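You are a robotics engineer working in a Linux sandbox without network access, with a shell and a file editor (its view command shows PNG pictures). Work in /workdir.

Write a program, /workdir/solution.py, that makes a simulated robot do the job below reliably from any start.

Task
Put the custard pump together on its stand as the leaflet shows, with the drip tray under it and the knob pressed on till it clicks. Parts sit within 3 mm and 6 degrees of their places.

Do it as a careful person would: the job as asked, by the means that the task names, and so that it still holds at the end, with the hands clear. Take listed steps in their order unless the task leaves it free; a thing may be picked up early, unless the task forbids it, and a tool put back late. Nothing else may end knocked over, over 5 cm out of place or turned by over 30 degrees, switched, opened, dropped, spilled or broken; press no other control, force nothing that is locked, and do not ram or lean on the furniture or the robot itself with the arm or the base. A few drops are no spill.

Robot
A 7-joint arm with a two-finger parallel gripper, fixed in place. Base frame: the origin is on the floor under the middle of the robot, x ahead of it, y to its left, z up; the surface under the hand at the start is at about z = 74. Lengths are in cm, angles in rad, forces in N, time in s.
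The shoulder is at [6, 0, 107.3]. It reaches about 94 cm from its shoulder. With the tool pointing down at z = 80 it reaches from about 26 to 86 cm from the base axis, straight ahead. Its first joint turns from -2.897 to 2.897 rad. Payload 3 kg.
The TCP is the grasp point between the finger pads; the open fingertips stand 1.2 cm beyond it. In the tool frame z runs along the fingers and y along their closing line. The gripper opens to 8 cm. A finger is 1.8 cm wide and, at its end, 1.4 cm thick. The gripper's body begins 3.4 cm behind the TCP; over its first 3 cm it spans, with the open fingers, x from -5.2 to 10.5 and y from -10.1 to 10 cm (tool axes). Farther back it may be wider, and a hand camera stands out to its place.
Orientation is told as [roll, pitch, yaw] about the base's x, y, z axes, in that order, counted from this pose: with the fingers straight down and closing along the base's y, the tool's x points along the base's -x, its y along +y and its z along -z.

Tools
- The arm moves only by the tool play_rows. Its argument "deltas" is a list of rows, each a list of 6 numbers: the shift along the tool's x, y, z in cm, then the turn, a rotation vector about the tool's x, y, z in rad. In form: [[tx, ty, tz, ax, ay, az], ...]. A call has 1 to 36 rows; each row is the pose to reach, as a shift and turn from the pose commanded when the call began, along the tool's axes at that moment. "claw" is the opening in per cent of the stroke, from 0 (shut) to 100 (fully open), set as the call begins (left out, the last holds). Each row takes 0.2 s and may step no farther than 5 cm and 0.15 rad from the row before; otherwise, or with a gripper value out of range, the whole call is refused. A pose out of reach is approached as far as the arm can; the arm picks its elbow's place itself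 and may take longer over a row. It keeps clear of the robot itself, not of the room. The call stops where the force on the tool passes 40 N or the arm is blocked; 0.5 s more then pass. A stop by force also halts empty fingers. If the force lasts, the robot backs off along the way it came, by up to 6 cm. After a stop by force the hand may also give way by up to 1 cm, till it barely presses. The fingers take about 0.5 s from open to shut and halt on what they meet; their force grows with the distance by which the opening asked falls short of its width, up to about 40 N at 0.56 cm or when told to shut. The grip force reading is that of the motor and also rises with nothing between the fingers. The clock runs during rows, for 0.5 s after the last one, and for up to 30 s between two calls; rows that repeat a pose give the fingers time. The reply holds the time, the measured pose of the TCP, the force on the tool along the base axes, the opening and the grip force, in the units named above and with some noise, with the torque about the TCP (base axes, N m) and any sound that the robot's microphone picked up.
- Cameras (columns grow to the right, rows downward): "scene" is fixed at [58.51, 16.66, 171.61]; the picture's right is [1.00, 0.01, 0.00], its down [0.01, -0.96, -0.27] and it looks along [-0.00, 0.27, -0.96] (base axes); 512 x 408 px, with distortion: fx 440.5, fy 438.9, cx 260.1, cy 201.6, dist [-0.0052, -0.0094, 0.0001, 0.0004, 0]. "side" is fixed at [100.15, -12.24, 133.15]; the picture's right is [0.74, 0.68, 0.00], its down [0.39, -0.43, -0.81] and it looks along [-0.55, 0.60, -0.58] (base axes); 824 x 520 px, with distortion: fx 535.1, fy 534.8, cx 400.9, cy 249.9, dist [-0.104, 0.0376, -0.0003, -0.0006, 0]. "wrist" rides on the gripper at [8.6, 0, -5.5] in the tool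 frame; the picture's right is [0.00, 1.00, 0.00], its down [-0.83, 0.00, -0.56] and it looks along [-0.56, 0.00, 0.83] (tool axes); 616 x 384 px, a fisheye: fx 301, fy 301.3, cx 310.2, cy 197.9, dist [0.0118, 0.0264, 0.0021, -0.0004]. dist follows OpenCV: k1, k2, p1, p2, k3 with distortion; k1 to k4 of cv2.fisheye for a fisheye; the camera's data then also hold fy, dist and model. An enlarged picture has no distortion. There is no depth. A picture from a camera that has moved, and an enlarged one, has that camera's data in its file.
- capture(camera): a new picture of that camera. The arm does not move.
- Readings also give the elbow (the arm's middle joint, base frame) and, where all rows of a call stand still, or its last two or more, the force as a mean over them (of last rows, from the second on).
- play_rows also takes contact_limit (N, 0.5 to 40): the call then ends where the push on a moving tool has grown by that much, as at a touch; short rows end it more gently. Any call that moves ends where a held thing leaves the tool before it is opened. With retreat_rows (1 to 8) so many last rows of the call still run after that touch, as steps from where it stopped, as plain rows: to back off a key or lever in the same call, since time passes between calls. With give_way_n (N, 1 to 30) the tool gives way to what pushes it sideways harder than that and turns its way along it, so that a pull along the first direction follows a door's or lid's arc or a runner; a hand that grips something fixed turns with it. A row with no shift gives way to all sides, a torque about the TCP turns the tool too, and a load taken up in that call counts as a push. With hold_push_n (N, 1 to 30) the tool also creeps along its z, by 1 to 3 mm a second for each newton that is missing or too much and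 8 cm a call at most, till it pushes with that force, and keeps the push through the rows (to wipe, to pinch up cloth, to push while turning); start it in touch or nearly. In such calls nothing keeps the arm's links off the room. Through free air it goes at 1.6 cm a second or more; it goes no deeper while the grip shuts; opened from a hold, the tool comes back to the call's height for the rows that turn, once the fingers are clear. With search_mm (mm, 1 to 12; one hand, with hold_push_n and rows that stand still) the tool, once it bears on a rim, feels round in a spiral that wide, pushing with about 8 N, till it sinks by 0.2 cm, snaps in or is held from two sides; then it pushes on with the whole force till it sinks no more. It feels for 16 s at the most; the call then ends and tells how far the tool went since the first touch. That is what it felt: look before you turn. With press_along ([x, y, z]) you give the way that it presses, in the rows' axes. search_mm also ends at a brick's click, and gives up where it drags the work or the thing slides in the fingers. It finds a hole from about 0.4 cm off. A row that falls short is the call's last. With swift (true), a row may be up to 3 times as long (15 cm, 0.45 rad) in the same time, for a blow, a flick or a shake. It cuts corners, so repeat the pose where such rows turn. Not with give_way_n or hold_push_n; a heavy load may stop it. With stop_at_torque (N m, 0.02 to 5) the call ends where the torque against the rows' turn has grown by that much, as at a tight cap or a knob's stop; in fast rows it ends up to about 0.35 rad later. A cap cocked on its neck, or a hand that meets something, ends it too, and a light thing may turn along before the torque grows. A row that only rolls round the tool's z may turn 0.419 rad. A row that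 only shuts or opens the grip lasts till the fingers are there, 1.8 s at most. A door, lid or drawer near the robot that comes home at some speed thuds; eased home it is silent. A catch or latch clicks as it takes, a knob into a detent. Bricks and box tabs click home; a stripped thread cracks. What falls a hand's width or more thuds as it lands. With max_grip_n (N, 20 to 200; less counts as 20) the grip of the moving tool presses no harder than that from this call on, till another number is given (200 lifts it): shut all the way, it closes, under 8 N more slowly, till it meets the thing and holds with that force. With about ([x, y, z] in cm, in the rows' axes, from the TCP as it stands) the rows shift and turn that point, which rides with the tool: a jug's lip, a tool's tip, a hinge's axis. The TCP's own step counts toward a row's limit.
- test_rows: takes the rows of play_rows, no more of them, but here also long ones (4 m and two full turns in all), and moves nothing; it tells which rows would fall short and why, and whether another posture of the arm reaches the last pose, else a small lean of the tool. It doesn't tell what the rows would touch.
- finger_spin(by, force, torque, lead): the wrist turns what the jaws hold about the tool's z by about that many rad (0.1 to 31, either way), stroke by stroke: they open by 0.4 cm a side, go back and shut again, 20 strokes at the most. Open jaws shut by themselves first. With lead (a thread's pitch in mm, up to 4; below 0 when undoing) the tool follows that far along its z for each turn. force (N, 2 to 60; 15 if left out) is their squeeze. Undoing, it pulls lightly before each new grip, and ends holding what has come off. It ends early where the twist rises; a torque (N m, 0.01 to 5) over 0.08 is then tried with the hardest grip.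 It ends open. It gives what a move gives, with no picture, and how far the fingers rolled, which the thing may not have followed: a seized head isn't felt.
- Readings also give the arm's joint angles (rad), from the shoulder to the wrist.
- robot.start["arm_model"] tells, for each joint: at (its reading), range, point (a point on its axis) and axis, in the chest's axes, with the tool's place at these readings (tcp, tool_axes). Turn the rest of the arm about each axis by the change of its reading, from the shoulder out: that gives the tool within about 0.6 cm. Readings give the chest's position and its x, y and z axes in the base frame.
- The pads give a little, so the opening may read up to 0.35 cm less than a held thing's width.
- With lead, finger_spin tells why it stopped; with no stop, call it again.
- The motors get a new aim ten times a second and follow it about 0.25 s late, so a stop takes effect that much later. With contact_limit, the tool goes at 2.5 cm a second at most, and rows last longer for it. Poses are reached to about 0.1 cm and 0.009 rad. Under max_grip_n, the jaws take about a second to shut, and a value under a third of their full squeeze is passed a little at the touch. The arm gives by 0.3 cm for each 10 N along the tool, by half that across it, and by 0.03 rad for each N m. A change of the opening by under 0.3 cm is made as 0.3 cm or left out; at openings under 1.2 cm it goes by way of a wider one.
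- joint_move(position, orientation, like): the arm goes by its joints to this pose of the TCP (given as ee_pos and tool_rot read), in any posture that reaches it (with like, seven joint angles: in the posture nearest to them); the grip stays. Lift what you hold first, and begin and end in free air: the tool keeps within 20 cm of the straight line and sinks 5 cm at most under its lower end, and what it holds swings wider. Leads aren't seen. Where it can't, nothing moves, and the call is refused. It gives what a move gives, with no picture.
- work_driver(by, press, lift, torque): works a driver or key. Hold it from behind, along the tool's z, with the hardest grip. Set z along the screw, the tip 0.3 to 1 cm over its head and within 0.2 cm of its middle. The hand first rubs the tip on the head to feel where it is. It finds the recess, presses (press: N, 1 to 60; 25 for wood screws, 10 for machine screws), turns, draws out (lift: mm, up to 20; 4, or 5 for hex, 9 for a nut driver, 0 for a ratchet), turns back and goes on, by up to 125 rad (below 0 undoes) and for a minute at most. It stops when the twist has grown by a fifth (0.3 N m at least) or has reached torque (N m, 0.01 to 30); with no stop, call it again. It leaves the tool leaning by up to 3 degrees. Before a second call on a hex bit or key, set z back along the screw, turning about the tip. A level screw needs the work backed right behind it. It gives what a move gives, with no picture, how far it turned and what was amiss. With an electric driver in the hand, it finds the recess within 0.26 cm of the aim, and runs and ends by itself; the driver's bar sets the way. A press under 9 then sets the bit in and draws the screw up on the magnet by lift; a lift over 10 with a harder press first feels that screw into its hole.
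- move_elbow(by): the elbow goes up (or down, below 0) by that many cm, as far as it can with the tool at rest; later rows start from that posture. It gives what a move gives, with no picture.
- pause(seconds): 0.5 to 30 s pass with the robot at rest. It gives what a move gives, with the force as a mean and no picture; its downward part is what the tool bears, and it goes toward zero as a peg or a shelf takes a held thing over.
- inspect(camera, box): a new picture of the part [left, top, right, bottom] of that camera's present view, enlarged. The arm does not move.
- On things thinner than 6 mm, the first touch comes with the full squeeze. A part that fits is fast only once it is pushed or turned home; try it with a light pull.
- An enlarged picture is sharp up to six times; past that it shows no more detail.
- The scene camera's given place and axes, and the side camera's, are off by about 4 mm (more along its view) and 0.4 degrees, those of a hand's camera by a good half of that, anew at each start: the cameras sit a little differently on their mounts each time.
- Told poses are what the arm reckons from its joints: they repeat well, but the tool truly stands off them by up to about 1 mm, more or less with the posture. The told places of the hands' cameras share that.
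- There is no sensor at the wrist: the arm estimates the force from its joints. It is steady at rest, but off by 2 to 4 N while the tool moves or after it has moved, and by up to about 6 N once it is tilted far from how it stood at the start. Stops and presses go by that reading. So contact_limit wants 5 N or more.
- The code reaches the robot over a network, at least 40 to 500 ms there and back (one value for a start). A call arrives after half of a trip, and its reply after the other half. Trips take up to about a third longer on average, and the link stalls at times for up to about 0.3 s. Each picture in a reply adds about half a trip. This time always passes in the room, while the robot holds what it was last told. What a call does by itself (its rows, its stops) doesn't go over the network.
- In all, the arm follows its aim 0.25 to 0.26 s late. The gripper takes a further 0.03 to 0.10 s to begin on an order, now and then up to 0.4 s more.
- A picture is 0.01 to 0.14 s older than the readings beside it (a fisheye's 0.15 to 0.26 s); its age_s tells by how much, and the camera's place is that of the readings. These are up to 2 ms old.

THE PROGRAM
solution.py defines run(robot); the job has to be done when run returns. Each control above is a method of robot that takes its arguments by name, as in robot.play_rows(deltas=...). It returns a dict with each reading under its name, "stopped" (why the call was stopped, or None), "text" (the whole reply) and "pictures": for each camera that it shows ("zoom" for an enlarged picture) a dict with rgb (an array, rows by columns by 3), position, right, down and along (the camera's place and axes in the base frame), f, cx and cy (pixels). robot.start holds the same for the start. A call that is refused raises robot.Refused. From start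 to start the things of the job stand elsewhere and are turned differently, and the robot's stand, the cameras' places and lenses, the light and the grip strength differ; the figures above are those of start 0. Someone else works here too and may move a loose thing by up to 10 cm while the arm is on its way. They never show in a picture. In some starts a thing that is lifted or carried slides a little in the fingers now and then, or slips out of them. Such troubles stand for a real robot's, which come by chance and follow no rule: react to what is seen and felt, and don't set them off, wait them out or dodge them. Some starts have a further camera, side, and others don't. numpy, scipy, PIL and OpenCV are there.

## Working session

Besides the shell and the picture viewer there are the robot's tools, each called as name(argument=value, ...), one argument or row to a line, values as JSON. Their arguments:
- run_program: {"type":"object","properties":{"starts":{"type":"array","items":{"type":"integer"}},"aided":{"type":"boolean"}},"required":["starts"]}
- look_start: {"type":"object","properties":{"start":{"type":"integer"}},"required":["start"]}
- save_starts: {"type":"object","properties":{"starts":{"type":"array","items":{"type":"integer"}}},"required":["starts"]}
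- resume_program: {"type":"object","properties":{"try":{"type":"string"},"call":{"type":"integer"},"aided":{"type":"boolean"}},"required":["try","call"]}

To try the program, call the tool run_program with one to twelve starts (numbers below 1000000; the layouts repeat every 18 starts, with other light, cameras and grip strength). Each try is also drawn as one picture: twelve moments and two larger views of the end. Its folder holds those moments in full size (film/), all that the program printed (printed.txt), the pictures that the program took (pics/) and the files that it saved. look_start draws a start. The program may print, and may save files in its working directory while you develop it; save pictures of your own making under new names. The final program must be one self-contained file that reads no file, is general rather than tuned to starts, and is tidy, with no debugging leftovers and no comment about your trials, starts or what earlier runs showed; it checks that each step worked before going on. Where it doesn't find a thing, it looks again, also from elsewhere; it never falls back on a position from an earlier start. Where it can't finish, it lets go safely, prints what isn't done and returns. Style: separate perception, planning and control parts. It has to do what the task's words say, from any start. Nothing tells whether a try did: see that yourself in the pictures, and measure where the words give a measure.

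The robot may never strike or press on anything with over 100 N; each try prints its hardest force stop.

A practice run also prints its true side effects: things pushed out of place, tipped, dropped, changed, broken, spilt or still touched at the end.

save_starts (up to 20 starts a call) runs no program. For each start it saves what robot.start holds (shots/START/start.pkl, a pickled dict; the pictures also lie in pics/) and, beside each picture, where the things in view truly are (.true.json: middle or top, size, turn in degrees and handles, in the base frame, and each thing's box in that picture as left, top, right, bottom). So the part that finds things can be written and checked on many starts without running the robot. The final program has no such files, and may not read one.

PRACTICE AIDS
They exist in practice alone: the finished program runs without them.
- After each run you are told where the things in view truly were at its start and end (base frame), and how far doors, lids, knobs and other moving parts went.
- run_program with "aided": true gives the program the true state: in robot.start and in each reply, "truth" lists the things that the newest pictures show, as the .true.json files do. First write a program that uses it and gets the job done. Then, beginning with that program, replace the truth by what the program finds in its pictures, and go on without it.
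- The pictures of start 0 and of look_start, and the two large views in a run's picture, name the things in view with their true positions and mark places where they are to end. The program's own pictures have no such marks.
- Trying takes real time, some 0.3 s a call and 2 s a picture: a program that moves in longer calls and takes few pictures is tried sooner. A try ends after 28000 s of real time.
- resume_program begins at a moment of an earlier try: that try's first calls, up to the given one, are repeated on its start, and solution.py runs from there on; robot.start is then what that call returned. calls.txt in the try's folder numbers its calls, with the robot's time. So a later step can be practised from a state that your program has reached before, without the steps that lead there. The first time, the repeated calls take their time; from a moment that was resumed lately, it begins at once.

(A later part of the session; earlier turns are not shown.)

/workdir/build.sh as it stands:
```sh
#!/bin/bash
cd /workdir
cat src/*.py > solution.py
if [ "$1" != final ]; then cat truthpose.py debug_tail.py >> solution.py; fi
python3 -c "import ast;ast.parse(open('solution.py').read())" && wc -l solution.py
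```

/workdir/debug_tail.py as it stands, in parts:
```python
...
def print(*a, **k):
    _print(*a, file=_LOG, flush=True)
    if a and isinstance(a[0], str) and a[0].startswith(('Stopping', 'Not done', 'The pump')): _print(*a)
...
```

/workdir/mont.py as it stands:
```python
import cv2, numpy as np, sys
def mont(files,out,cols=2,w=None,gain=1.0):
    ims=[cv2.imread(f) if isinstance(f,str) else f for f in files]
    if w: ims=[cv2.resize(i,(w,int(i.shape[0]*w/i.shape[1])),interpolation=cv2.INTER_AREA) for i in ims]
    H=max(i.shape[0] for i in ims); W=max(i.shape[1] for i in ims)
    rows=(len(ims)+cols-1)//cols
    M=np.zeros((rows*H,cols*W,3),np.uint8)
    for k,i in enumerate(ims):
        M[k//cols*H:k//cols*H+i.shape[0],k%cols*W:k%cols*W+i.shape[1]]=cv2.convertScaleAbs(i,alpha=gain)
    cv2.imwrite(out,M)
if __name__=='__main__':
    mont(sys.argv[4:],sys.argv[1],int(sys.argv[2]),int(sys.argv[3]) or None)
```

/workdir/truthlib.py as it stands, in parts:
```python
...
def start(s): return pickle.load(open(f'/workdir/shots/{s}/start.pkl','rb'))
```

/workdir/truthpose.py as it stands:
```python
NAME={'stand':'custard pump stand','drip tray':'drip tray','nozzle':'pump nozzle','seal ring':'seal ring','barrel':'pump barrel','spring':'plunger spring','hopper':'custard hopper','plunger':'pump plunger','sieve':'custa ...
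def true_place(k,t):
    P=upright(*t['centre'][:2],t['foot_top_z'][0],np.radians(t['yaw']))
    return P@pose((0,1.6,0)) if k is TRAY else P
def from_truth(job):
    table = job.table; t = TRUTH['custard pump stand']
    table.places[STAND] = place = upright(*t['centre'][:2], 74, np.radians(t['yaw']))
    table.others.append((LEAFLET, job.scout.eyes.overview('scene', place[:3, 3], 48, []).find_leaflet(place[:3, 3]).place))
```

View /workdir/runs/067_start114/film.png

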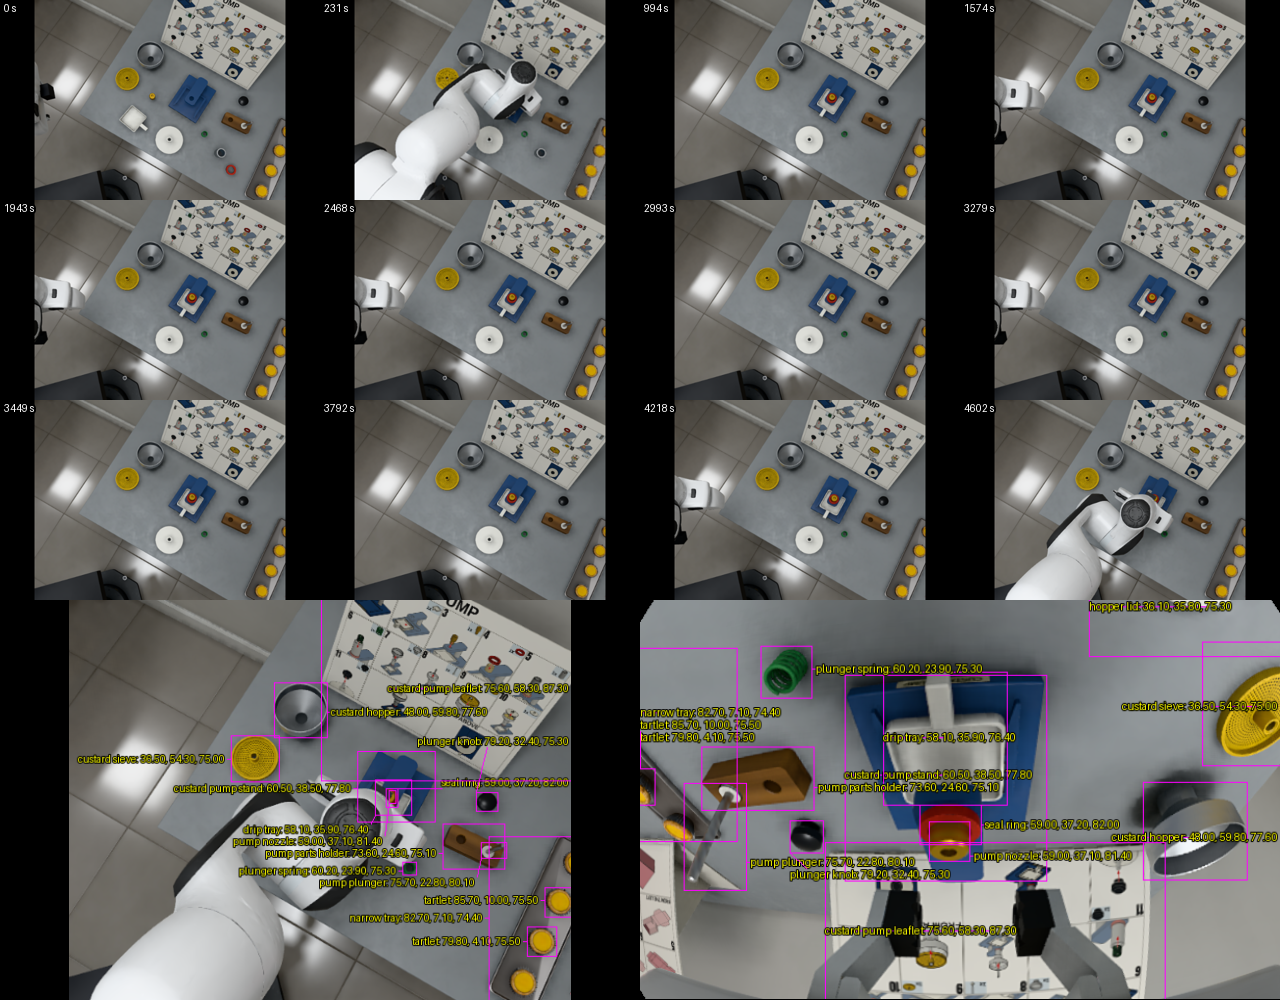

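```bash
cd /workdir && awk '$2>225 && $2<900 {printf "%s:%s:%s ", $1,int($2),substr($4,1,4)}' runs/067_start114/calls.txt | cut -c1-5000; echo; ls runs/067_start114/pics | grep png | head -400 | tr '\n' ' ' | sed 's/.png//g; s/_zoom/z/g; s/_scene/S/g; s/_wrist/W/g' | cut -c1-3000; ls runs/067_start114/pics | wc -l
```

```text
138:226:play 139:231:play 140:233:play 141:234:play 142:234:insp 143:237:play 144:238:join 145:240:play 146:240:insp 147:240:capt 148:244:play 149:247:play 150:249:play 151:249:insp 152:251:play 153:252:play 154:254:play 155:256:play 156:258:join 157:260:join 158:261:play 159:261:capt 160:262:capt 161:263:insp 162:265:capt 163:265:insp 164:268:join 165:271:join 166:274:play 167:274:insp 168:279:join 169:279:insp 170:300:join 171:300:insp 172:305:join 173:305:insp 174:326:play 175:327:join 176:328:join 177:329:join 178:331:play 179:331:insp 180:331:capt 181:335:play 182:338:play 183:339:play 184:339:insp 185:341:play 186:341:capt 187:351:play 188:356:play 189:358:play 190:360:play 191:362:play 192:364:join 193:365:join 194:367:join 195:369:join 196:371:join 197:372:play 198:372:capt 199:373:capt 200:374:insp 201:375:capt 202:376:insp 203:376:insp 204:377:insp 205:379:join 206:381:join 207:384:play 208:384:insp 209:389:join 210:389:insp 211:403:play 212:405:join 213:407:play 214:407:insp 215:409:play 216:415:join 217:417:play 218:417:insp 219:446:play 220:447:join 221:449:join 222:451:join 223:451:capt 224:451:capt 225:452:insp 226:453:insp 227:453:insp 228:456:join 229:459:play 230:459:insp 231:464:join 232:464:insp 233:478:play 234:483:join 235:483:insp 236:488:join 237:488:insp 238:507:play 239:510:join 240:512:join 241:513:join 242:515:play 243:516:insp 244:516:capt 245:519:play 246:522:play 247:523:play 248:524:play 249:527:play 250:529:play 251:531:join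 252:532:join 253:533:play 254:534:capt 255:535:capt 256:536:insp 257:537:capt 258:538:insp 259:538:insp 260:538:insp 261:542:join 262:543:join 263:546:play 264:546:insp 265:549:play 266:549:insp 267:575:join 268:576:insp 269:581:join 270:581:insp 271:606:join 272:607:play 273:607:insp 274:613:play 275:615:play 276:617:join 277:618:join 278:620:play 279:620:insp 280:621:capt 281:625:play 282:627:play 283:628:play 284:630:play 285:632:play 286:634:play 287:636:join 288:637:join 289:638:play 290:639:capt 291:640:capt 292:641:insp 293:642:capt 294:643:insp 295:643:insp 296:643:insp 297:646:join 298:648:join 299:650:play 300:651:insp 301:652:play 302:657:join 303:659:play 304:659:insp 305:685:play 306:686:join 307:686:insp 308:691:join 309:691:insp 310:712:play 311:714:join 312:715:join 313:717:join 314:717:capt 315:717:capt 316:718:insp 317:718:insp 318:721:join 319:723:join 320:724:join 321:726:join 322:728:play 323:728:insp 324:732:join 325:732:insp 326:749:join 327:749:insp 328:751:join 329:754:join 330:755:insp 331:772:play 332:774:join 333:775:join 334:775:capt 335:777:join 336:780:play 337:780:insp 338:784:join 339:784:insp 340:808:play 341:808:insp 342:813:join 343:813:insp 344:834:play 345:837:join 346:837:capt 347:840:join 348:841:play 349:841:insp 350:846:join 351:846:insp 352:858:join 353:859:join 354:861:join 355:863:play 356:863:insp 357:868:join 358:868:insp 359:894:join 360:896:play 361:896:insp 

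000S 000_side 000W 001S 002z 003S 005S 006S 007z 008z 009z 010z 011z 012z 013z 015z 016z 017z 018z 019z 020z 025z 029z 031z 034z 039z 044z 046z 052z 053W 059z 061W 064z 065z 066W 075z 079z 080W 085z 088W 090z 091z 092W 1000z 1003z 1005z 1010S 1011_side 1012z 1013z 1018z 101z 1021z 1026z 1028z 1031W 1035z 1038z 1042z 1045z 1048W 1053z 1057z 1061z 1063z 1066W 1069z 106z 1071z 1075z 1077z 107W 1080z 1083S 1084S 1085z 1086_side 1087z 1088z 1092z 1095z 1097z 1099z 1104S 1105_side 1106z 1107z 1112z 1115z 1121z 1122W 112z 1133S 1134S 1135z 1136_side 1137z 1138z 1139z 1142z 1146z 1149z 114W 1151z 1156S 1157_side 1158z 1159z 1160z 1167z 1170z 1173z 1176z 1180W 1183z 1187z 1191z 1195z 1199S 1200S 1201z 1202_side 1203z 1204z 1205z 1209z 1212z 1216z 1218z 1223z 1224W 1234S 1235S 1236z 1237_side 1238z 1239z 1240z 1244z 1248z 124S 1251z 1253z 1258S 1259_side 125S 1260z 1261z 1266z 1269z 126z 1271z 1274z 1278W 127z 1281z 1283z 1287z 1289z 128_side 1293W 1296z 1298z 129z 1302z 1304z 1308W 1312z 1314z 1317z 1324z 1325W 1336S 1337S 1338z 1339_side 1340z 1341z 1342z 1347z 134z 1352z 1356z 1358z 1363S 1364_side 1365z 1366z 136z 1371z 1374z 1376z 1379z 1383W 1386z 1388z 1390z 1392z 1395W 1399z 1401z 1404z 1406z 1409z 1418z 1419W 141z 142W 1430S 1431S 1432z 1433_side 1434z 1435z 1436z 1440z 1443z 1446z 1448z 1453S 1454_side 1455z 1461z 1463z 1467z 1469z 1473z 1478z 147z 1484z 1485W 1496S 1497S 1498z 1499_side 149W 1500z 1501z 1502z 1506z 1508z 1511z 1513z 1518S 1519_side 151z 1520z 1521z 1526z 1529z 152z 1531z 1534z 1538W 153W 1541z 1543z 1546z 1548z 1553W 1558z 1562z 1565z 1567z 1571W 1574z 1576z 1580z 1584z 1591z 1592W 1596z 1598W 1600z 1601W 1607z 1611z 1615z 161z 1620z 168z 172z 173W 178z 187S 188S 189z 190_side 191z 195z 198z 201z 203z 210z 211W 215z 217W 231S 232S 233z 234_side 235z 236z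 237z 241z 243z 248z 252z 258S 259_side 260z 261z 262z 265z 267z 271z 273z 280z 281W 291S 292S 293z 294_side 295z 296z 297z 301z 303z 306z 308z 312z 318z 319W 329S 330S 331z 332_side 333z 334z 335z 339z 343z 347z 349z 354S 355_side 356z 357z 363z 365z 367z 370z 375W 378z 380z 382z 384z 388W 391z 393z 399z 401z 404z 411z 417S 418S 419z 420_side 421z 422z 423z 428z 433z 436z 438z 444S 445_side 446z 447z 453z 455z 457z 460z 465W 468z 472z 476z 481z 486z 487W 497S 498S 499z 500_side 501z 502z 503z 507z 509z 511z 
1140
```

```bash
cd /workdir/runs/067_start114/pics && python3 /workdir/mont.py /tmp/m.jpg 6 270 172_zoom.png 178_zoom.png 188_scene.png 195_zoom.png 198_zoom.png 201_zoom.png 203_zoom.png 210_zoom.png 215_zoom.png 217_wrist.png 232_scene.png 241_zoom.png 243_zoom.png 248_zoom.png 252_zoom.png 258_scene.png 265_zoom.png 267_zoom.png 271_zoom.png 273_zoom.png 280_zoom.png 281_wrist.png 301_zoom.png 303_zoom.png 306_zoom.png 308_zoom.png 312_zoom.png 318_zoom.png 319_wrist.png 339_zoom.png
```

```text
(no output)
```

View /tmp/m.jpg

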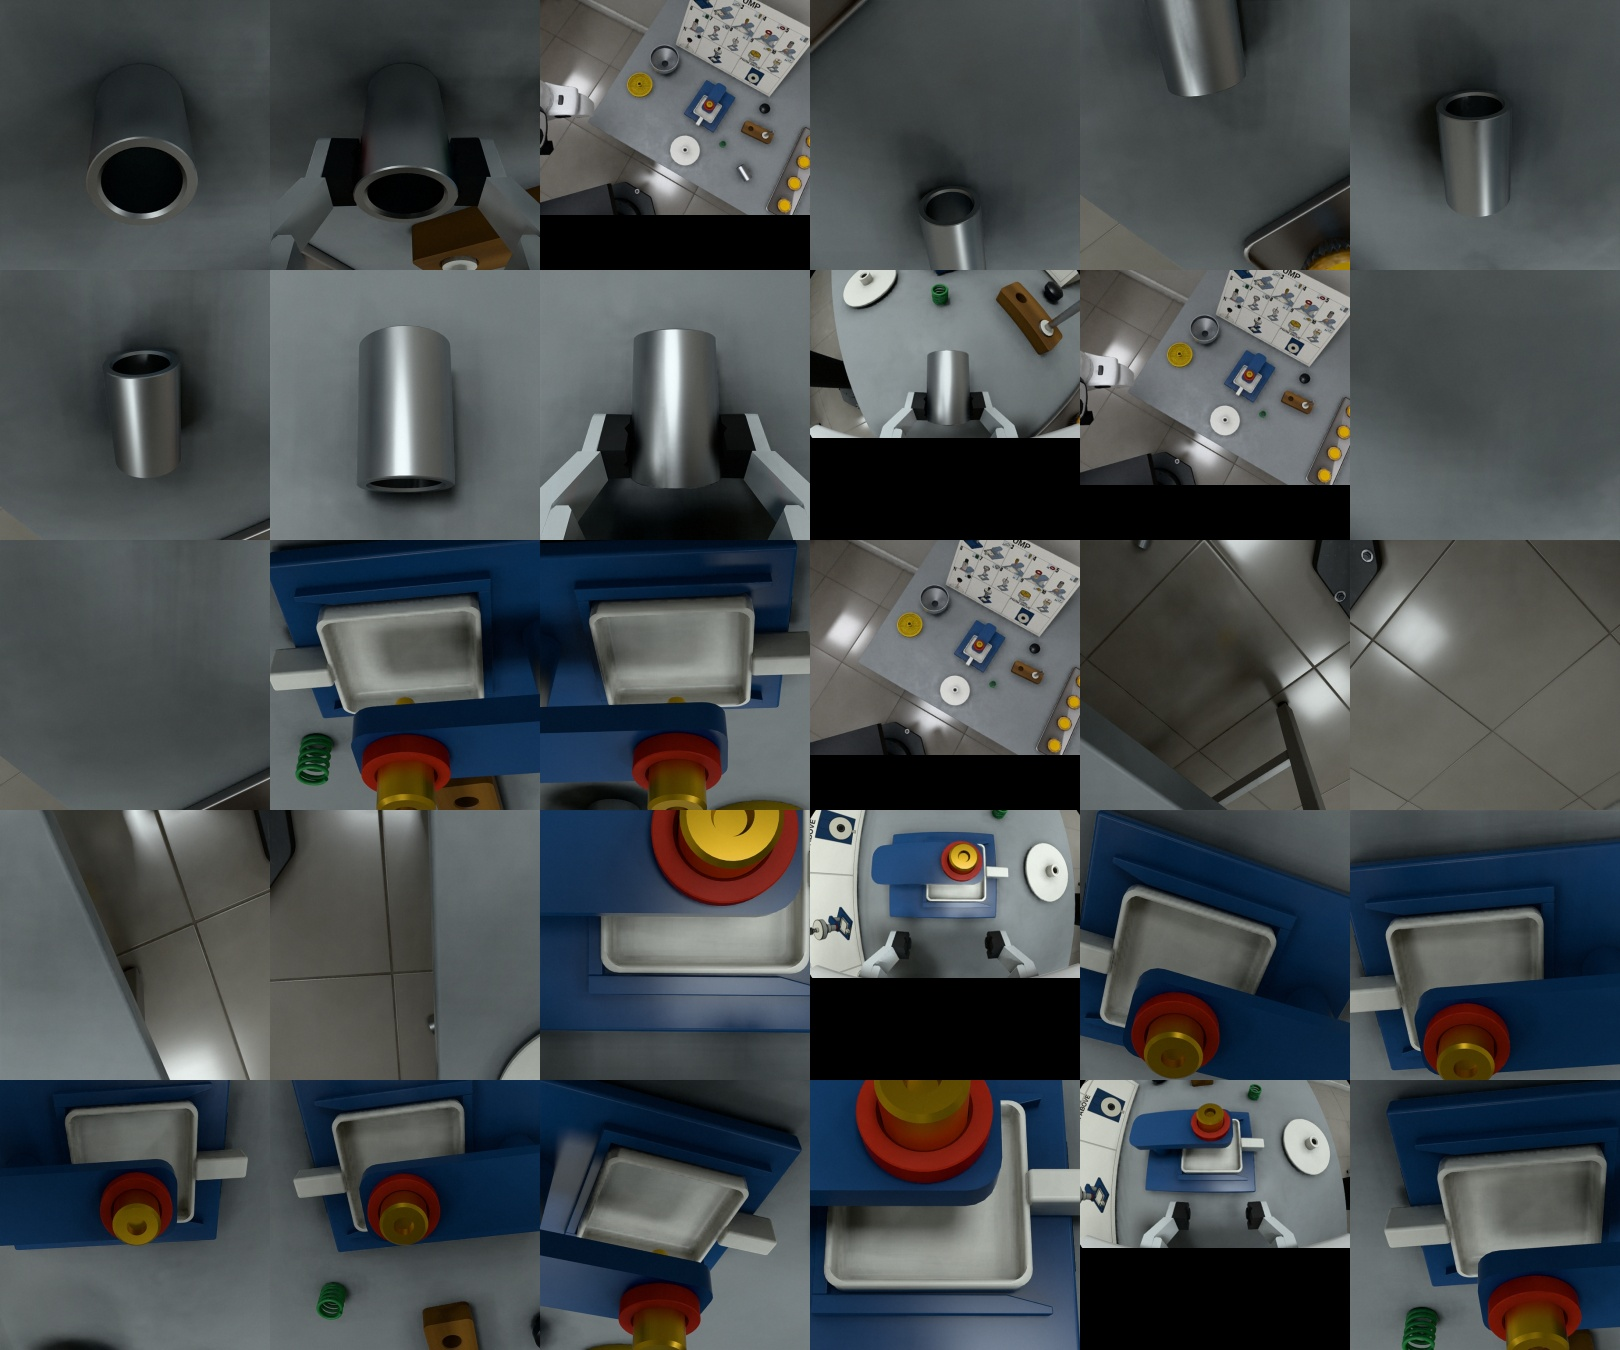

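```bash
cd /workdir && cat > solution.py <<'E'
def run(robot):
    print(robot.start["text"][:900])
    for t in robot.start.get("truth", []):
        if "barrel" in t["name"]: print(t)
    for i in range(4):
        r = robot.capture(camera="side")
        print([(t["centre"], t.get("tilt")) for t in r.get("truth", []) if "barrel" in t["name"]], r["clock"] if "clock" in r else "")
E
awk '$2>500 {printf "%s:%s:%s ", $1,int($2),substr($4,1,4)}' runs/067_start119/calls.txt | cut -c1-5000; echo; ls runs/067_start119/pics | grep png | sort -n | tail -60 | tr '\n' ' ' | sed 's/.png//g; s/_zoom/z/g; s/_scene/S/g; s/_wrist/W/g'
```

```text
249:508:play 250:510:play 251:510:insp 252:511:capt 253:516:play 254:518:play 255:519:play 256:520:insp 257:522:play 258:522:capt 259:528:play 260:529:insp 261:529:insp 262:530:capt 263:532:play 264:534:play 265:536:play 266:538:play 267:538:play 268:541:play 269:541:insp 270:543:play 271:544:join 272:546:play 273:546:insp 274:546:capt 275:549:play 276:552:play 277:553:play 278:553:insp 279:555:play 280:555:capt 281:559:play 282:560:insp 283:560:insp 284:561:capt 285:563:play 286:565:play 287:567:play 288:568:play 289:569:play 290:572:play 291:572:insp 292:574:play 293:575:join 294:577:join 295:578:play 296:579:insp 297:579:capt 298:581:play 299:584:play 300:585:play 301:585:insp 302:587:play 303:588:capt 304:592:play 305:593:insp 306:594:insp 307:595:capt 308:596:play 309:598:play 310:600:play 311:602:play 312:603:play 313:605:play 314:605:insp 315:608:play 316:611:join 317:612:join 318:615:play 319:615:insp 320:616:capt 321:617:play 322:620:play 323:621:play 324:622:insp 325:624:play 326:624:capt 327:629:play 328:629:insp 329:630:insp 330:631:capt 331:633:play 332:634:play 333:636:play 334:640:play 335:641:play 336:644:play 337:644:insp 338:647:play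 339:648:join 340:651:play 341:651:insp 342:652:capt 343:653:play 344:656:play 345:657:play 346:658:play 347:661:play 348:663:play 349:665:join 350:666:play 351:667:capt 352:668:capt 353:668:insp 354:670:capt 355:671:insp 356:675:join 357:677:play 358:678:insp 359:683:join 360:683:insp 361:695:play 362:698:join 363:698:insp 364:699:capt 365:701:play 366:704:play 367:705:play 368:705:insp 369:707:play 370:707:capt 371:711:play 372:712:insp 373:713:insp 374:713:capt 375:715:play 376:717:play 377:719:play 378:722:play 379:724:play 380:726:play 381:726:insp 382:728:play 383:730:join 384:733:play 385:733:insp 386:734:capt 387:736:play 388:739:play 389:740:play 390:741:insp 391:743:play 392:743:capt 393:748:play 394:748:insp 395:748:insp 396:749:capt 397:750:play 398:752:play 399:754:play 400:757:play 401:758:play 402:761:play 403:761:insp 404:763:play 

275z 279z 283z 287z 288W 292z 294W 296z 297z 298W 306z 310z 311W 315z 317W 319z 320z 321W 329z 334z 335W 339z 341W 343z 344z 345W 353z 358z 359W 363z 365W 368z 369z 370W 377z 381z 382W 392S 393S 394z 395_side 396z 399z 401z 404z 405W 410z 412W 414z 415z 416W 423z 427z 428W 432z 435W 437z 438z 439W 446z 
```

resume_program(
  try="067_start114",
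  call=188,
  aided=true,
)

```text
start 114: the program ran to its end; ended at 357 s after 4 calls; force stops 0; side effects: cp barrel on the floor; picture: runs/068_start114/film.png
truly, at the start (base frame, cm): custard pump stand middle [59.9, 39.1, 77.8], turned -49.0 degrees; drip tray middle [35.7, 36.1, 74.9], turned 35.0 degrees; pump nozzle middle [44.4, 43.4, 76.4], turned 71.0 degrees; seal ring middle [65.9, 8.2, 74.4], turned 20.0 degrees; pump barrel middle [63.3, 15.4, 76.6], turned 105.0 degrees; plunger spring middle [60.2, 23.9, 75.3], turned 18.0 degrees; custard hopper middle [48.0, 59.8, 77.6], turned 134.0 degrees; pump plunger middle [75.7, 22.8, 80.1], turned -42.0 degrees; custard sieve middle [36.5, 54.3, 75.0], turned 45.0 degrees; hopper lid middle [46.3, 25.5, 75.3], turned -17.0 degrees; plunger knob middle [79.2, 32.4, 75.3], turned -14.0 degrees
truly, at the end (base frame, cm): custard pump stand middle [59.9, 39.1, 77.8], turned -49.0 degrees; drip tray middle [57.3, 36.7, 76.4], turned -49.0 degrees; pump nozzle middle [58.4, 37.8, 81.4], turned 61.0 degrees; seal ring middle [58.4, 37.8, 82.0], turned -112.0 degrees; pump barrel middle [55.6, -8.9, 6.4], turned 3.0 degrees; plunger spring middle [60.2, 23.9, 75.3], turned 18.0 degrees; custard hopper middle [48.0, 59.8, 77.6], turned 134.0 degrees; pump plunger middle [75.7, 22.8, 80.1], turned -42.0 degrees; custard sieve middle [36.5, 54.3, 75.0], turned 45.0 degrees; hopper lid middle [46.3, 25.5, 75.3], turned -17.0 degrees; plunger knob middle [79.2, 32.4, 75.3], turned -14.0 degrees; tartlet middle [73.8, -1.8, 75.5], turned 135.0 degrees; tartlet middle [79.8, 4.1, 75.5], turned -175.0 degrees; pump parts holder middle [73.6, 24.6, 75.1], turned -42.0 degrees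; narrow tray middle [82.7, 7.1, 74.4], turned -45.0 degrees; tartlet middle [85.7, 10.0, 75.5], turned -125.0 degrees
clock: 356.9
ee_pos: [64.33, 9.82, 86.33]
tool_rot: [-0.002, -0.74, -2.878]
wrist_force: [-1.5, 1.6, -2.3]
wrist_torque: [-0.26, 0.01, 0.15]
gripper_width: 0.0
grasp_force: 18.5
joint angles: [-0.161, 0.962, 0.527, 1.234, -0.386, 1.803, -3.007]
elbow: [36.3, -0.69, 119.5]
joints allow a turn about the tool's z of: [5.585, -0.698]
chest position: [-0.0, 0.0, 107.3]
chest axes: [[1.0, 0.0, 0.0], [0.0, 1.0, 0.0], [0.0, 0.0, 1.0]]
stopped in row 26: the held thing left the tool; the commanded pose is now the measured one
{'name': 'pump barrel', 'centre': [56.7, -6.5, 67.5], 'size': [3.4, 3.4, 5.2], 'yaw': 9.0, 'tilt': 6, 'foot_top_z': [64.6, 70.3]}
[([55.4, -9.2, 53.4], 54)] 
[([53.4, -13.5, 17.1], 151)] 
[([53.8, -12.7, 15.3], 132)] 
[([55.0, -10.2, 14.2], 70)]
```

```bash
cd /workdir/runs/067_start119/pics && python3 /workdir/mont.py /tmp/m.jpg 4 380 377_zoom.png 381_zoom.png 382_wrist.png 393_scene.png 399_zoom.png 401_zoom.png 404_zoom.png 410_zoom.png; cd /workdir; cat > solution.py <<'E'
def run(robot):
    print(robot.start["text"][:900])
    for t in robot.start.get("truth", []):
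        if "lid" in t["name"]: print(t)
E
```

```text
(no output)
```

View /tmp/m.jpg

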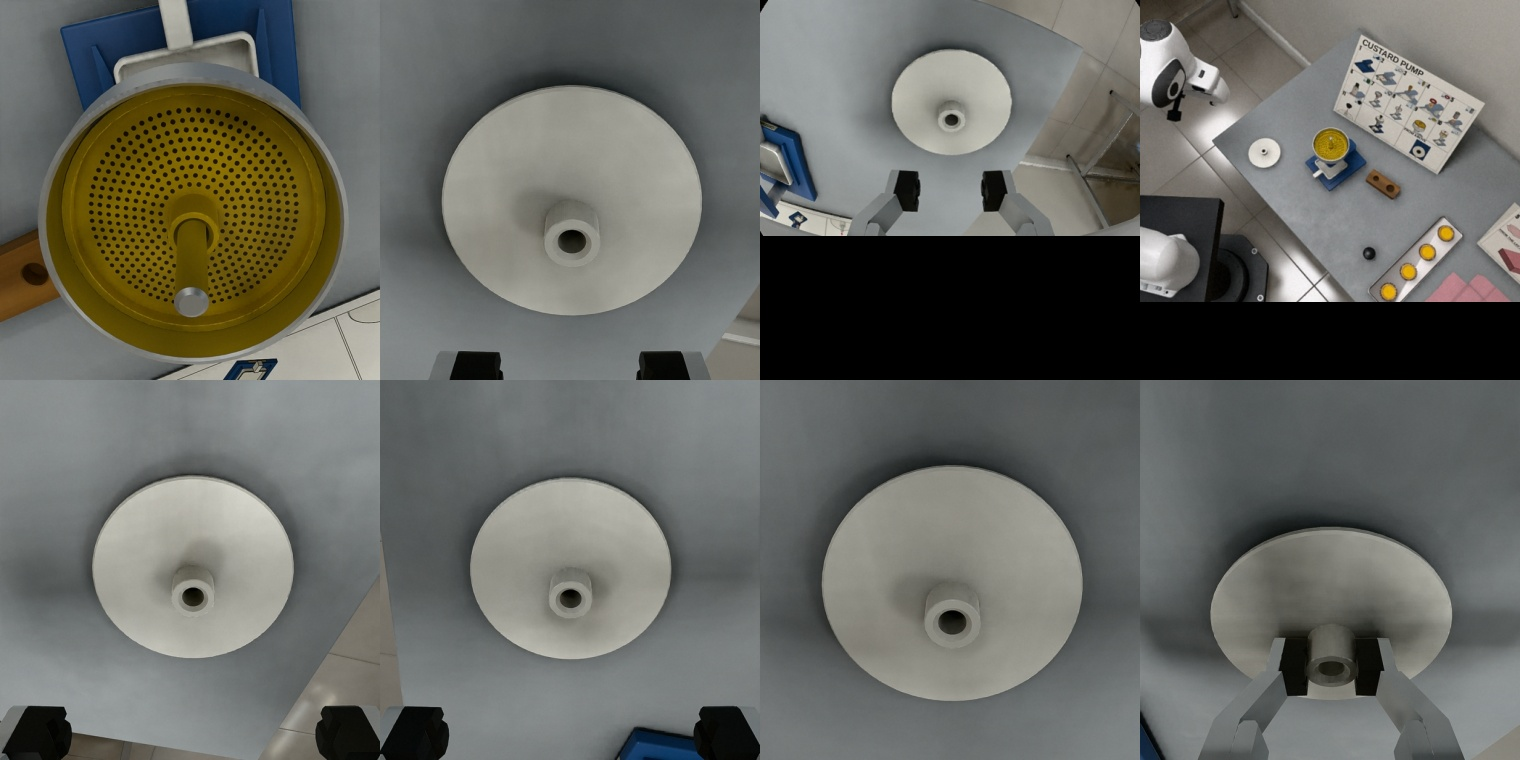

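resume_program(
  try="067_start119",
  call=345,
  aided=true,
)

```text
start 119: the program ran to its end; ended at 658 s after 0 calls; force stops 1, the hardest at 40 N; side effects: none; picture: runs/069_start119/film.png
truly, at the start (base frame, cm): custard pump stand middle [53.4, 35.1, 77.8], turned -49.0 degrees; drip tray middle [42.7, 22.3, 74.9], turned -170.0 degrees; pump nozzle middle [74.5, 21.8, 76.4], turned -16.0 degrees; seal ring middle [51.9, 5.4, 74.4], turned 144.0 degrees; pump barrel middle [56.6, 9.7, 76.6], turned 7.0 degrees; plunger spring middle [62.5, 14.6, 75.3], turned 110.0 degrees; custard hopper middle [43.3, 45.7, 77.6], turned -43.0 degrees; pump plunger middle [71.3, 26.3, 80.1], turned -35.0 degrees; custard sieve middle [36.3, 61.7, 75.0], turned -101.0 degrees; hopper lid middle [24.2, 41.5, 75.3], turned -153.0 degrees; plunger knob middle [64.6, 5.5, 75.3], turned -139.0 degrees; pump parts holder middle [69.0, 27.9, 75.1], turned -35.0 degrees
truly, at the end (base frame, cm): custard pump stand middle [53.4, 35.1, 77.8], turned -49.0 degrees; drip tray middle [50.7, 32.9, 76.4], turned -49.0 degrees; pump nozzle middle [51.9, 33.8, 81.4], turned -129.0 degrees; seal ring middle [51.9, 33.8, 82.0], turned 164.0 degrees; pump barrel middle [52.0, 33.8, 85.0], turned 22.0 degrees; plunger spring middle [52.0, 33.8, 85.1], turned 71.0 degrees; custard hopper middle [52.0, 33.9, 89.8], turned -57.0 degrees; pump plunger middle [52.0, 33.8, 92.0], turned -29.0 degrees; custard sieve middle [52.0, 33.9, 91.9], turned -127.0 degrees; hopper lid middle [29.2, 37.8, 75.3], turned -152.0 degrees; plunger knob middle [64.6, 5.5, 75.3], turned -139.0 degrees
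clock: 657.8
ee_pos: [24.25, 41.52, 76.59]
tool_rot: [-0.001, 0.005, 1.051]
wrist_force: [-1.1, 0.3, 1.5]
mean force: [-1.1, 0.35, 1.5]
wrist_torque: [-0.12, -0.1, 0.14]
gripper_width: 0.0
grasp_force: 26.0
joint angles: [1.147, 0.41, 0.007, 2.51, -0.016, 0.227, 0.117]
elbow: [14.21, 18.4, 133.0]
joints allow a turn about the tool's z of: [2.793, -4.538]
chest position: [-0.0, -0.01, 107.29]
chest axes: [[1.0, 0.0, 0.0], [0.0, 1.0, 0.0], [0.0, 0.0, 1.0]]
stops so far: 1, the hardest at 40 N
{'name': 'hopper lid', 'centre': [29.2, 37.8, 75.3], 'size': [10.8, 10.8, 2.6], 'yaw': -152.0, 'tilt': 0, 'foot_top_z': [74.0, 76.6]}
```

```bash
cd /workdir && ./build.sh && cp solution.py /tmp/dev_solution.py
```

```text
2791 solution.py
```

run_program(
  starts=[119],
  aided=true,
)

```text
start 119: the program ran to its end; ended at 625 s after 357 calls; force stops 0; side effects: none; picture: runs/070_start119/film.png
truly, at the start (base frame, cm): custard pump stand middle [53.4, 35.1, 77.8], turned -49.0 degrees; drip tray middle [42.7, 22.3, 74.9], turned -170.0 degrees; pump nozzle middle [74.5, 21.8, 76.4], turned -16.0 degrees; seal ring middle [51.9, 5.4, 74.4], turned 144.0 degrees; pump barrel middle [56.6, 9.7, 76.6], turned 7.0 degrees; plunger spring middle [62.5, 14.6, 75.3], turned 110.0 degrees; custard hopper middle [43.3, 45.7, 77.6], turned -43.0 degrees; pump plunger middle [71.3, 26.3, 80.1], turned -35.0 degrees; custard sieve middle [36.3, 61.7, 75.0], turned -101.0 degrees; hopper lid middle [24.2, 41.5, 75.3], turned -153.0 degrees; plunger knob middle [64.6, 5.5, 75.3], turned -139.0 degrees; pump parts holder middle [69.0, 27.9, 75.1], turned -35.0 degrees
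truly, at the end (base frame, cm): custard pump stand middle [53.4, 35.1, 77.8], turned -49.0 degrees; drip tray middle [50.8, 32.8, 76.4], turned -49.0 degrees; seal ring middle [51.9, 33.8, 82.0], turned 160.0 degrees; pump barrel middle [52.0, 33.8, 85.0], turned 105.0 degrees; custard hopper middle [51.9, 33.8, 89.8], turned -57.0 degrees; pump plunger middle [51.9, 33.8, 92.0], turned -29.0 degrees; custard sieve middle [52.0, 33.8, 91.9], turned -125.0 degrees; hopper lid middle [52.0, 33.8, 94.1], turned 177.0 degrees; plunger knob middle [51.9, 33.8, 97.9], turned -109.0 degrees; custard pump leaflet middle [74.6, 51.7, 87.3], turned -33.0 degrees; pump parts holder middle [69.0, 27.9, 75.1], turned -35.0 degrees
truly, parts that move: pink tart box inner wall turns from 90 (shut) to 0 (open) degrees: -0 at the start, -0 to -0 on the way, -0 at the end
The pump is assembled and the knob has clicked.
```

```bash
cd /workdir && awk '$1>70 && $1<250 {printf "%s:%s:%s ", $1,int($2),substr($4,1,1)}' runs/067_start119/calls.txt; echo; ls runs/067_start119/pics | grep png | sort -n | awk -F_ '$1>80 && $1<280' | tr '\n' ' ' | sed 's/.png//g; s/_zoom/z/g; s/_scene/S/g; s/_wrist/W/g'; cat > solution.py <<'E'
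def run(robot):
    print([l for l in robot.start["text"].splitlines() if l[:4] in ("ee_p", "stop", "tool", "wris")])
E
```

```text
71:129:p 72:131:p 73:132:p 74:137:p 75:139:p 76:141:p 77:141:i 78:145:p 79:147:p 80:148:j 81:150:j 82:151:j 83:153:p 84:153:i 85:154:c 86:159:p 87:161:p 88:162:p 89:163:i 90:165:p 91:165:c 92:172:p 93:173:p 94:175:p 95:177:p 96:179:j 97:180:j 98:182:p 99:182:c 100:183:c 101:185:i 102:186:i 103:187:c 104:188:i 105:191:j 106:194:p 107:194:i 108:196:p 109:201:j 110:202:p 111:202:i 112:233:p 113:239:j 114:240:p 115:240:i 116:241:c 117:247:p 118:249:p 119:251:p 120:251:i 121:253:p 122:254:c 123:258:p 124:259:i 125:259:c 126:262:p 127:266:p 128:267:p 129:268:p 130:270:p 131:273:p 132:275:j 133:276:p 134:277:c 135:278:c 136:279:i 137:280:i 138:281:c 139:282:i 140:286:j 141:288:p 142:289:i 143:294:j 144:294:i 145:323:p 146:325:j 147:328:j 148:329:p 149:330:i 150:330:c 151:334:p 152:337:p 153:338:p 154:339:i 155:341:p 156:341:c 157:351:p 158:351:i 159:351:i 160:352:c 161:354:p 162:356:p 163:358:p 164:360:p 165:361:p 166:364:p 167:364:i 168:366:p 169:368:j 170:369:j 171:371:j 172:373:j 173:375:j 174:377:p 175:377:i 176:377:c 177:379:p 178:382:p 179:383:p 180:383:i 181:385:p 182:385:c 183:389:p 184:390:i 185:390:i 186:391:c 187:395:p 188:397:p 189:399:p 190:400:p 191:401:p 192:403:p 193:405:p 194:405:i 195:408:p 196:410:j 197:412:p 198:412:i 199:413:c 200:416:p 201:419:p 202:420:p 203:420:i 204:422:p 205:422:c 206:427:p 207:427:i 208:427:i 209:428:c 210:431:p 211:432:p 212:435:p 213:436:p 214:437:p 215:439:p 216:439:i 217:442:p 218:444:j 219:445:p 220:446:i 221:446:c 222:449:p 223:452:p 224:453:p 225:453:i 226:455:p 227:455:c 228:459:p 229:460:p 230:462:p 231:464:p 232:466:j 233:467:j 234:469:p 235:469:c 236:470:c 237:471:i 238:472:i 239:473:c 240:473:i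 241:476:j 242:478:j 243:481:p 244:481:i 245:483:p 246:487:j 247:488:p 248:489:i 249:508:p 
083z 084z 085W 094z 103z 104W 109z 111W 121S 122S 123z 124z 125_side 126z 130z 134z 139z 140W 145z 147W 149z 150W 161S 162S 163z 164z 165_side 166z 169z 172z 178z 179W 183z 186W 188z 189z 190W 198z 206z 207W 212z 214W 216z 217z 218W 227z 231z 232W 236z 238W 241z 242z 243W 250z 254z 255W 260z 262W 270S 271S 272z 273z 274_side 275z 279z 
```

resume_program(
  try="067_start119",
  call=119,
)

```text
start 119: the program ran to its end; ended at 252 s after 0 calls; force stops 0; side effects: cp nozzle is still touched; picture: runs/071_start119/film.png
truly, at the start (base frame, cm): custard pump stand middle [53.4, 35.1, 77.8], turned -49.0 degrees; drip tray middle [42.7, 22.3, 74.9], turned -170.0 degrees; pump nozzle middle [74.5, 21.8, 76.4], turned -16.0 degrees; seal ring middle [51.9, 5.4, 74.4], turned 144.0 degrees; pump barrel middle [56.6, 9.7, 76.6], turned 7.0 degrees; plunger spring middle [62.5, 14.6, 75.3], turned 110.0 degrees; custard hopper middle [43.3, 45.7, 77.6], turned -43.0 degrees; pump plunger middle [71.3, 26.3, 80.1], turned -35.0 degrees; custard sieve middle [36.3, 61.7, 75.0], turned -101.0 degrees; hopper lid middle [24.2, 41.5, 75.3], turned -153.0 degrees; plunger knob middle [64.6, 5.5, 75.3], turned -139.0 degrees; pump parts holder middle [69.0, 27.9, 75.1], turned -35.0 degrees
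truly, at the end (base frame, cm): custard pump stand middle [53.4, 35.1, 77.8], turned -49.0 degrees; drip tray middle [50.7, 32.9, 76.4], turned -49.0 degrees; pump nozzle middle [53.4, 23.2, 75.2], turned 138.0 degrees; seal ring middle [51.9, 5.4, 74.4], turned 144.0 degrees; pump barrel middle [56.6, 9.7, 76.6], turned 7.0 degrees; plunger spring middle [62.5, 14.6, 75.3], turned 110.0 degrees; custard hopper middle [43.3, 45.7, 77.6], turned -43.0 degrees; pump plunger middle [71.3, 26.3, 80.1], turned -35.0 degrees; custard sieve middle [36.3, 61.7, 75.0], turned -101.0 degrees; hopper lid middle [24.2, 41.5, 75.3], turned -153.0 degrees; plunger knob middle [64.6, 5.5, 75.3], turned -139.0 degrees; pump parts holder middle [69.0, 27.9, 75.1], turned -35.0 degrees; tartlet middle [76.2, 0.6, 75.5], turned -175.0 degrees; narrow tray middle [79.2, 3.5, 74.4], turned -45.0 degrees; tartlet middle [70.3, -5.4, 75.5], turned 135.0 degrees; tartlet middle [82.2, 6.5, 75.5], turned -125.0 degrees
['ee_pos: [53.38, 23.28, 75.42]', 'tool_rot: [-0.005, 0.002, -0.734]', 'wrist_force: [-1.5, 0.7, 0.2]', 'wrist_torque: [-0.11, -0.12, 0.12]']
```

```bash
cd /workdir/runs/067_start119/pics && python3 /workdir/mont.py /tmp/m.jpg 5 320 130_zoom.png 134_zoom.png 139_zoom.png 145_zoom.png 149_zoom.png 169_zoom.png 178_zoom.png 183_zoom.png 188_zoom.png 279_zoom.png 283_zoom.png 287_zoom.png 292_zoom.png 296_zoom.png 306_zoom.png
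```

```text
(no output)
```

View /tmp/m.jpg

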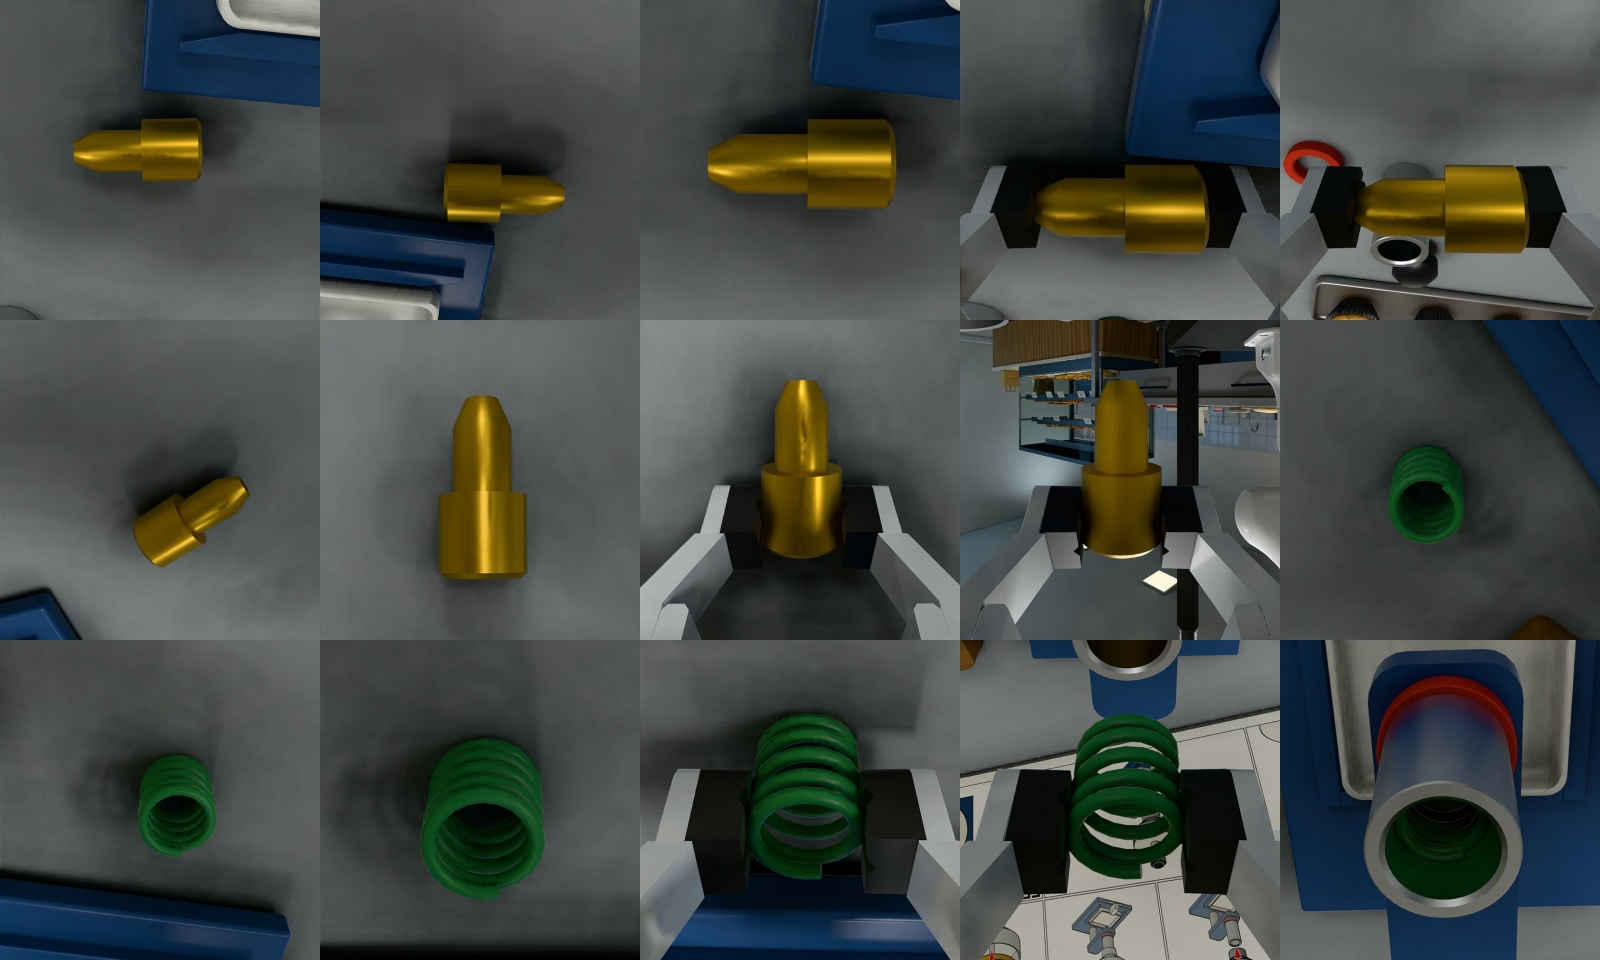

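resume_program(
  try="067_start119",
  call=164,
)

```text
start 119: the program ran to its end; ended at 356 s after 0 calls; force stops 0; side effects: none; picture: runs/072_start119/film.png
truly, at the start (base frame, cm): custard pump stand middle [53.4, 35.1, 77.8], turned -49.0 degrees; drip tray middle [42.7, 22.3, 74.9], turned -170.0 degrees; pump nozzle middle [74.5, 21.8, 76.4], turned -16.0 degrees; seal ring middle [51.9, 5.4, 74.4], turned 144.0 degrees; pump barrel middle [56.6, 9.7, 76.6], turned 7.0 degrees; plunger spring middle [62.5, 14.6, 75.3], turned 110.0 degrees; custard hopper middle [43.3, 45.7, 77.6], turned -43.0 degrees; pump plunger middle [71.3, 26.3, 80.1], turned -35.0 degrees; custard sieve middle [36.3, 61.7, 75.0], turned -101.0 degrees; hopper lid middle [24.2, 41.5, 75.3], turned -153.0 degrees; plunger knob middle [64.6, 5.5, 75.3], turned -139.0 degrees; pump parts holder middle [69.0, 27.9, 75.1], turned -35.0 degrees
truly, at the end (base frame, cm): custard pump stand middle [53.4, 35.1, 77.8], turned -49.0 degrees; drip tray middle [50.7, 32.9, 76.4], turned -49.0 degrees; pump nozzle middle [43.5, 25.8, 75.2], turned -10.0 degrees; seal ring middle [51.9, 5.4, 74.4], turned 144.0 degrees; pump barrel middle [56.6, 9.7, 76.6], turned 7.0 degrees; plunger spring middle [62.5, 14.6, 75.3], turned 110.0 degrees; custard hopper middle [43.3, 45.7, 77.6], turned -43.0 degrees; pump plunger middle [71.3, 26.3, 80.1], turned -35.0 degrees; custard sieve middle [36.3, 61.7, 75.0], turned -101.0 degrees; hopper lid middle [24.2, 41.5, 75.3], turned -153.0 degrees; plunger knob middle [64.6, 5.5, 75.3], turned -139.0 degrees; pump parts holder middle [69.0, 27.9, 75.1], turned -35.0 degrees; tartlet middle [70.3, -5.4, 75.5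], turned 135.0 degrees; tartlet middle [76.2, 0.6, 75.5], turned -175.0 degrees; narrow tray middle [79.2, 3.5, 74.4], turned -45.0 degrees; tartlet middle [82.2, 6.5, 75.5], turned -125.0 degrees
['ee_pos: [45.66, 14.09, 89.71]', 'tool_rot: [0.093, 0.576, 1.165]', 'wrist_force: [0.2, -0.4, -0.7]', 'wrist_torque: [-0.1, 0.2, 0.17]']
```

resume_program(
  try="067_start119",
  call=128,
)

```text
start 119: the program ran to its end; ended at 267 s after 0 calls; force stops 0; side effects: none; picture: runs/073_start119/film.png
truly, at the start (base frame, cm): custard pump stand middle [53.4, 35.1, 77.8], turned -49.0 degrees; drip tray middle [42.7, 22.3, 74.9], turned -170.0 degrees; pump nozzle middle [74.5, 21.8, 76.4], turned -16.0 degrees; seal ring middle [51.9, 5.4, 74.4], turned 144.0 degrees; pump barrel middle [56.6, 9.7, 76.6], turned 7.0 degrees; plunger spring middle [62.5, 14.6, 75.3], turned 110.0 degrees; custard hopper middle [43.3, 45.7, 77.6], turned -43.0 degrees; pump plunger middle [71.3, 26.3, 80.1], turned -35.0 degrees; custard sieve middle [36.3, 61.7, 75.0], turned -101.0 degrees; hopper lid middle [24.2, 41.5, 75.3], turned -153.0 degrees; plunger knob middle [64.6, 5.5, 75.3], turned -139.0 degrees; pump parts holder middle [69.0, 27.9, 75.1], turned -35.0 degrees
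truly, at the end (base frame, cm): custard pump stand middle [53.4, 35.1, 77.8], turned -49.0 degrees; drip tray middle [50.7, 32.9, 76.4], turned -49.0 degrees; pump nozzle middle [47.3, 17.7, 75.2], turned 150.0 degrees; seal ring middle [51.9, 5.4, 74.4], turned 144.0 degrees; pump barrel middle [56.6, 9.7, 76.6], turned 7.0 degrees; plunger spring middle [62.5, 14.6, 75.3], turned 110.0 degrees; custard hopper middle [43.3, 45.7, 77.6], turned -43.0 degrees; pump plunger middle [71.3, 26.3, 80.1], turned -35.0 degrees; custard sieve middle [36.3, 61.7, 75.0], turned -101.0 degrees; hopper lid middle [24.2, 41.5, 75.3], turned -153.0 degrees; plunger knob middle [64.6, 5.5, 75.3], turned -139.0 degrees; pump parts holder middle [69.0, 27.9, 75.1], turned -35.0 degrees; tartlet middle [70.3, -5.4, 75.5], turned 135.0 degrees; tartlet middle [76.2, 0.6, 75.5], turned -175.0 degrees; narrow tray middle [79.2, 3.5, 74.4], turned -45.0 degrees; tartlet middle [82.2, 6.5, 75.5], turned -125.0 degrees
['ee_pos: [48.78, 16.89, 75.44]', 'tool_rot: [0.0, 0.009, -0.52]', 'wrist_force: [-1.3, -0.5, 0.6]', 'wrist_torque: [-0.02, 0.12, 0.14]']
```

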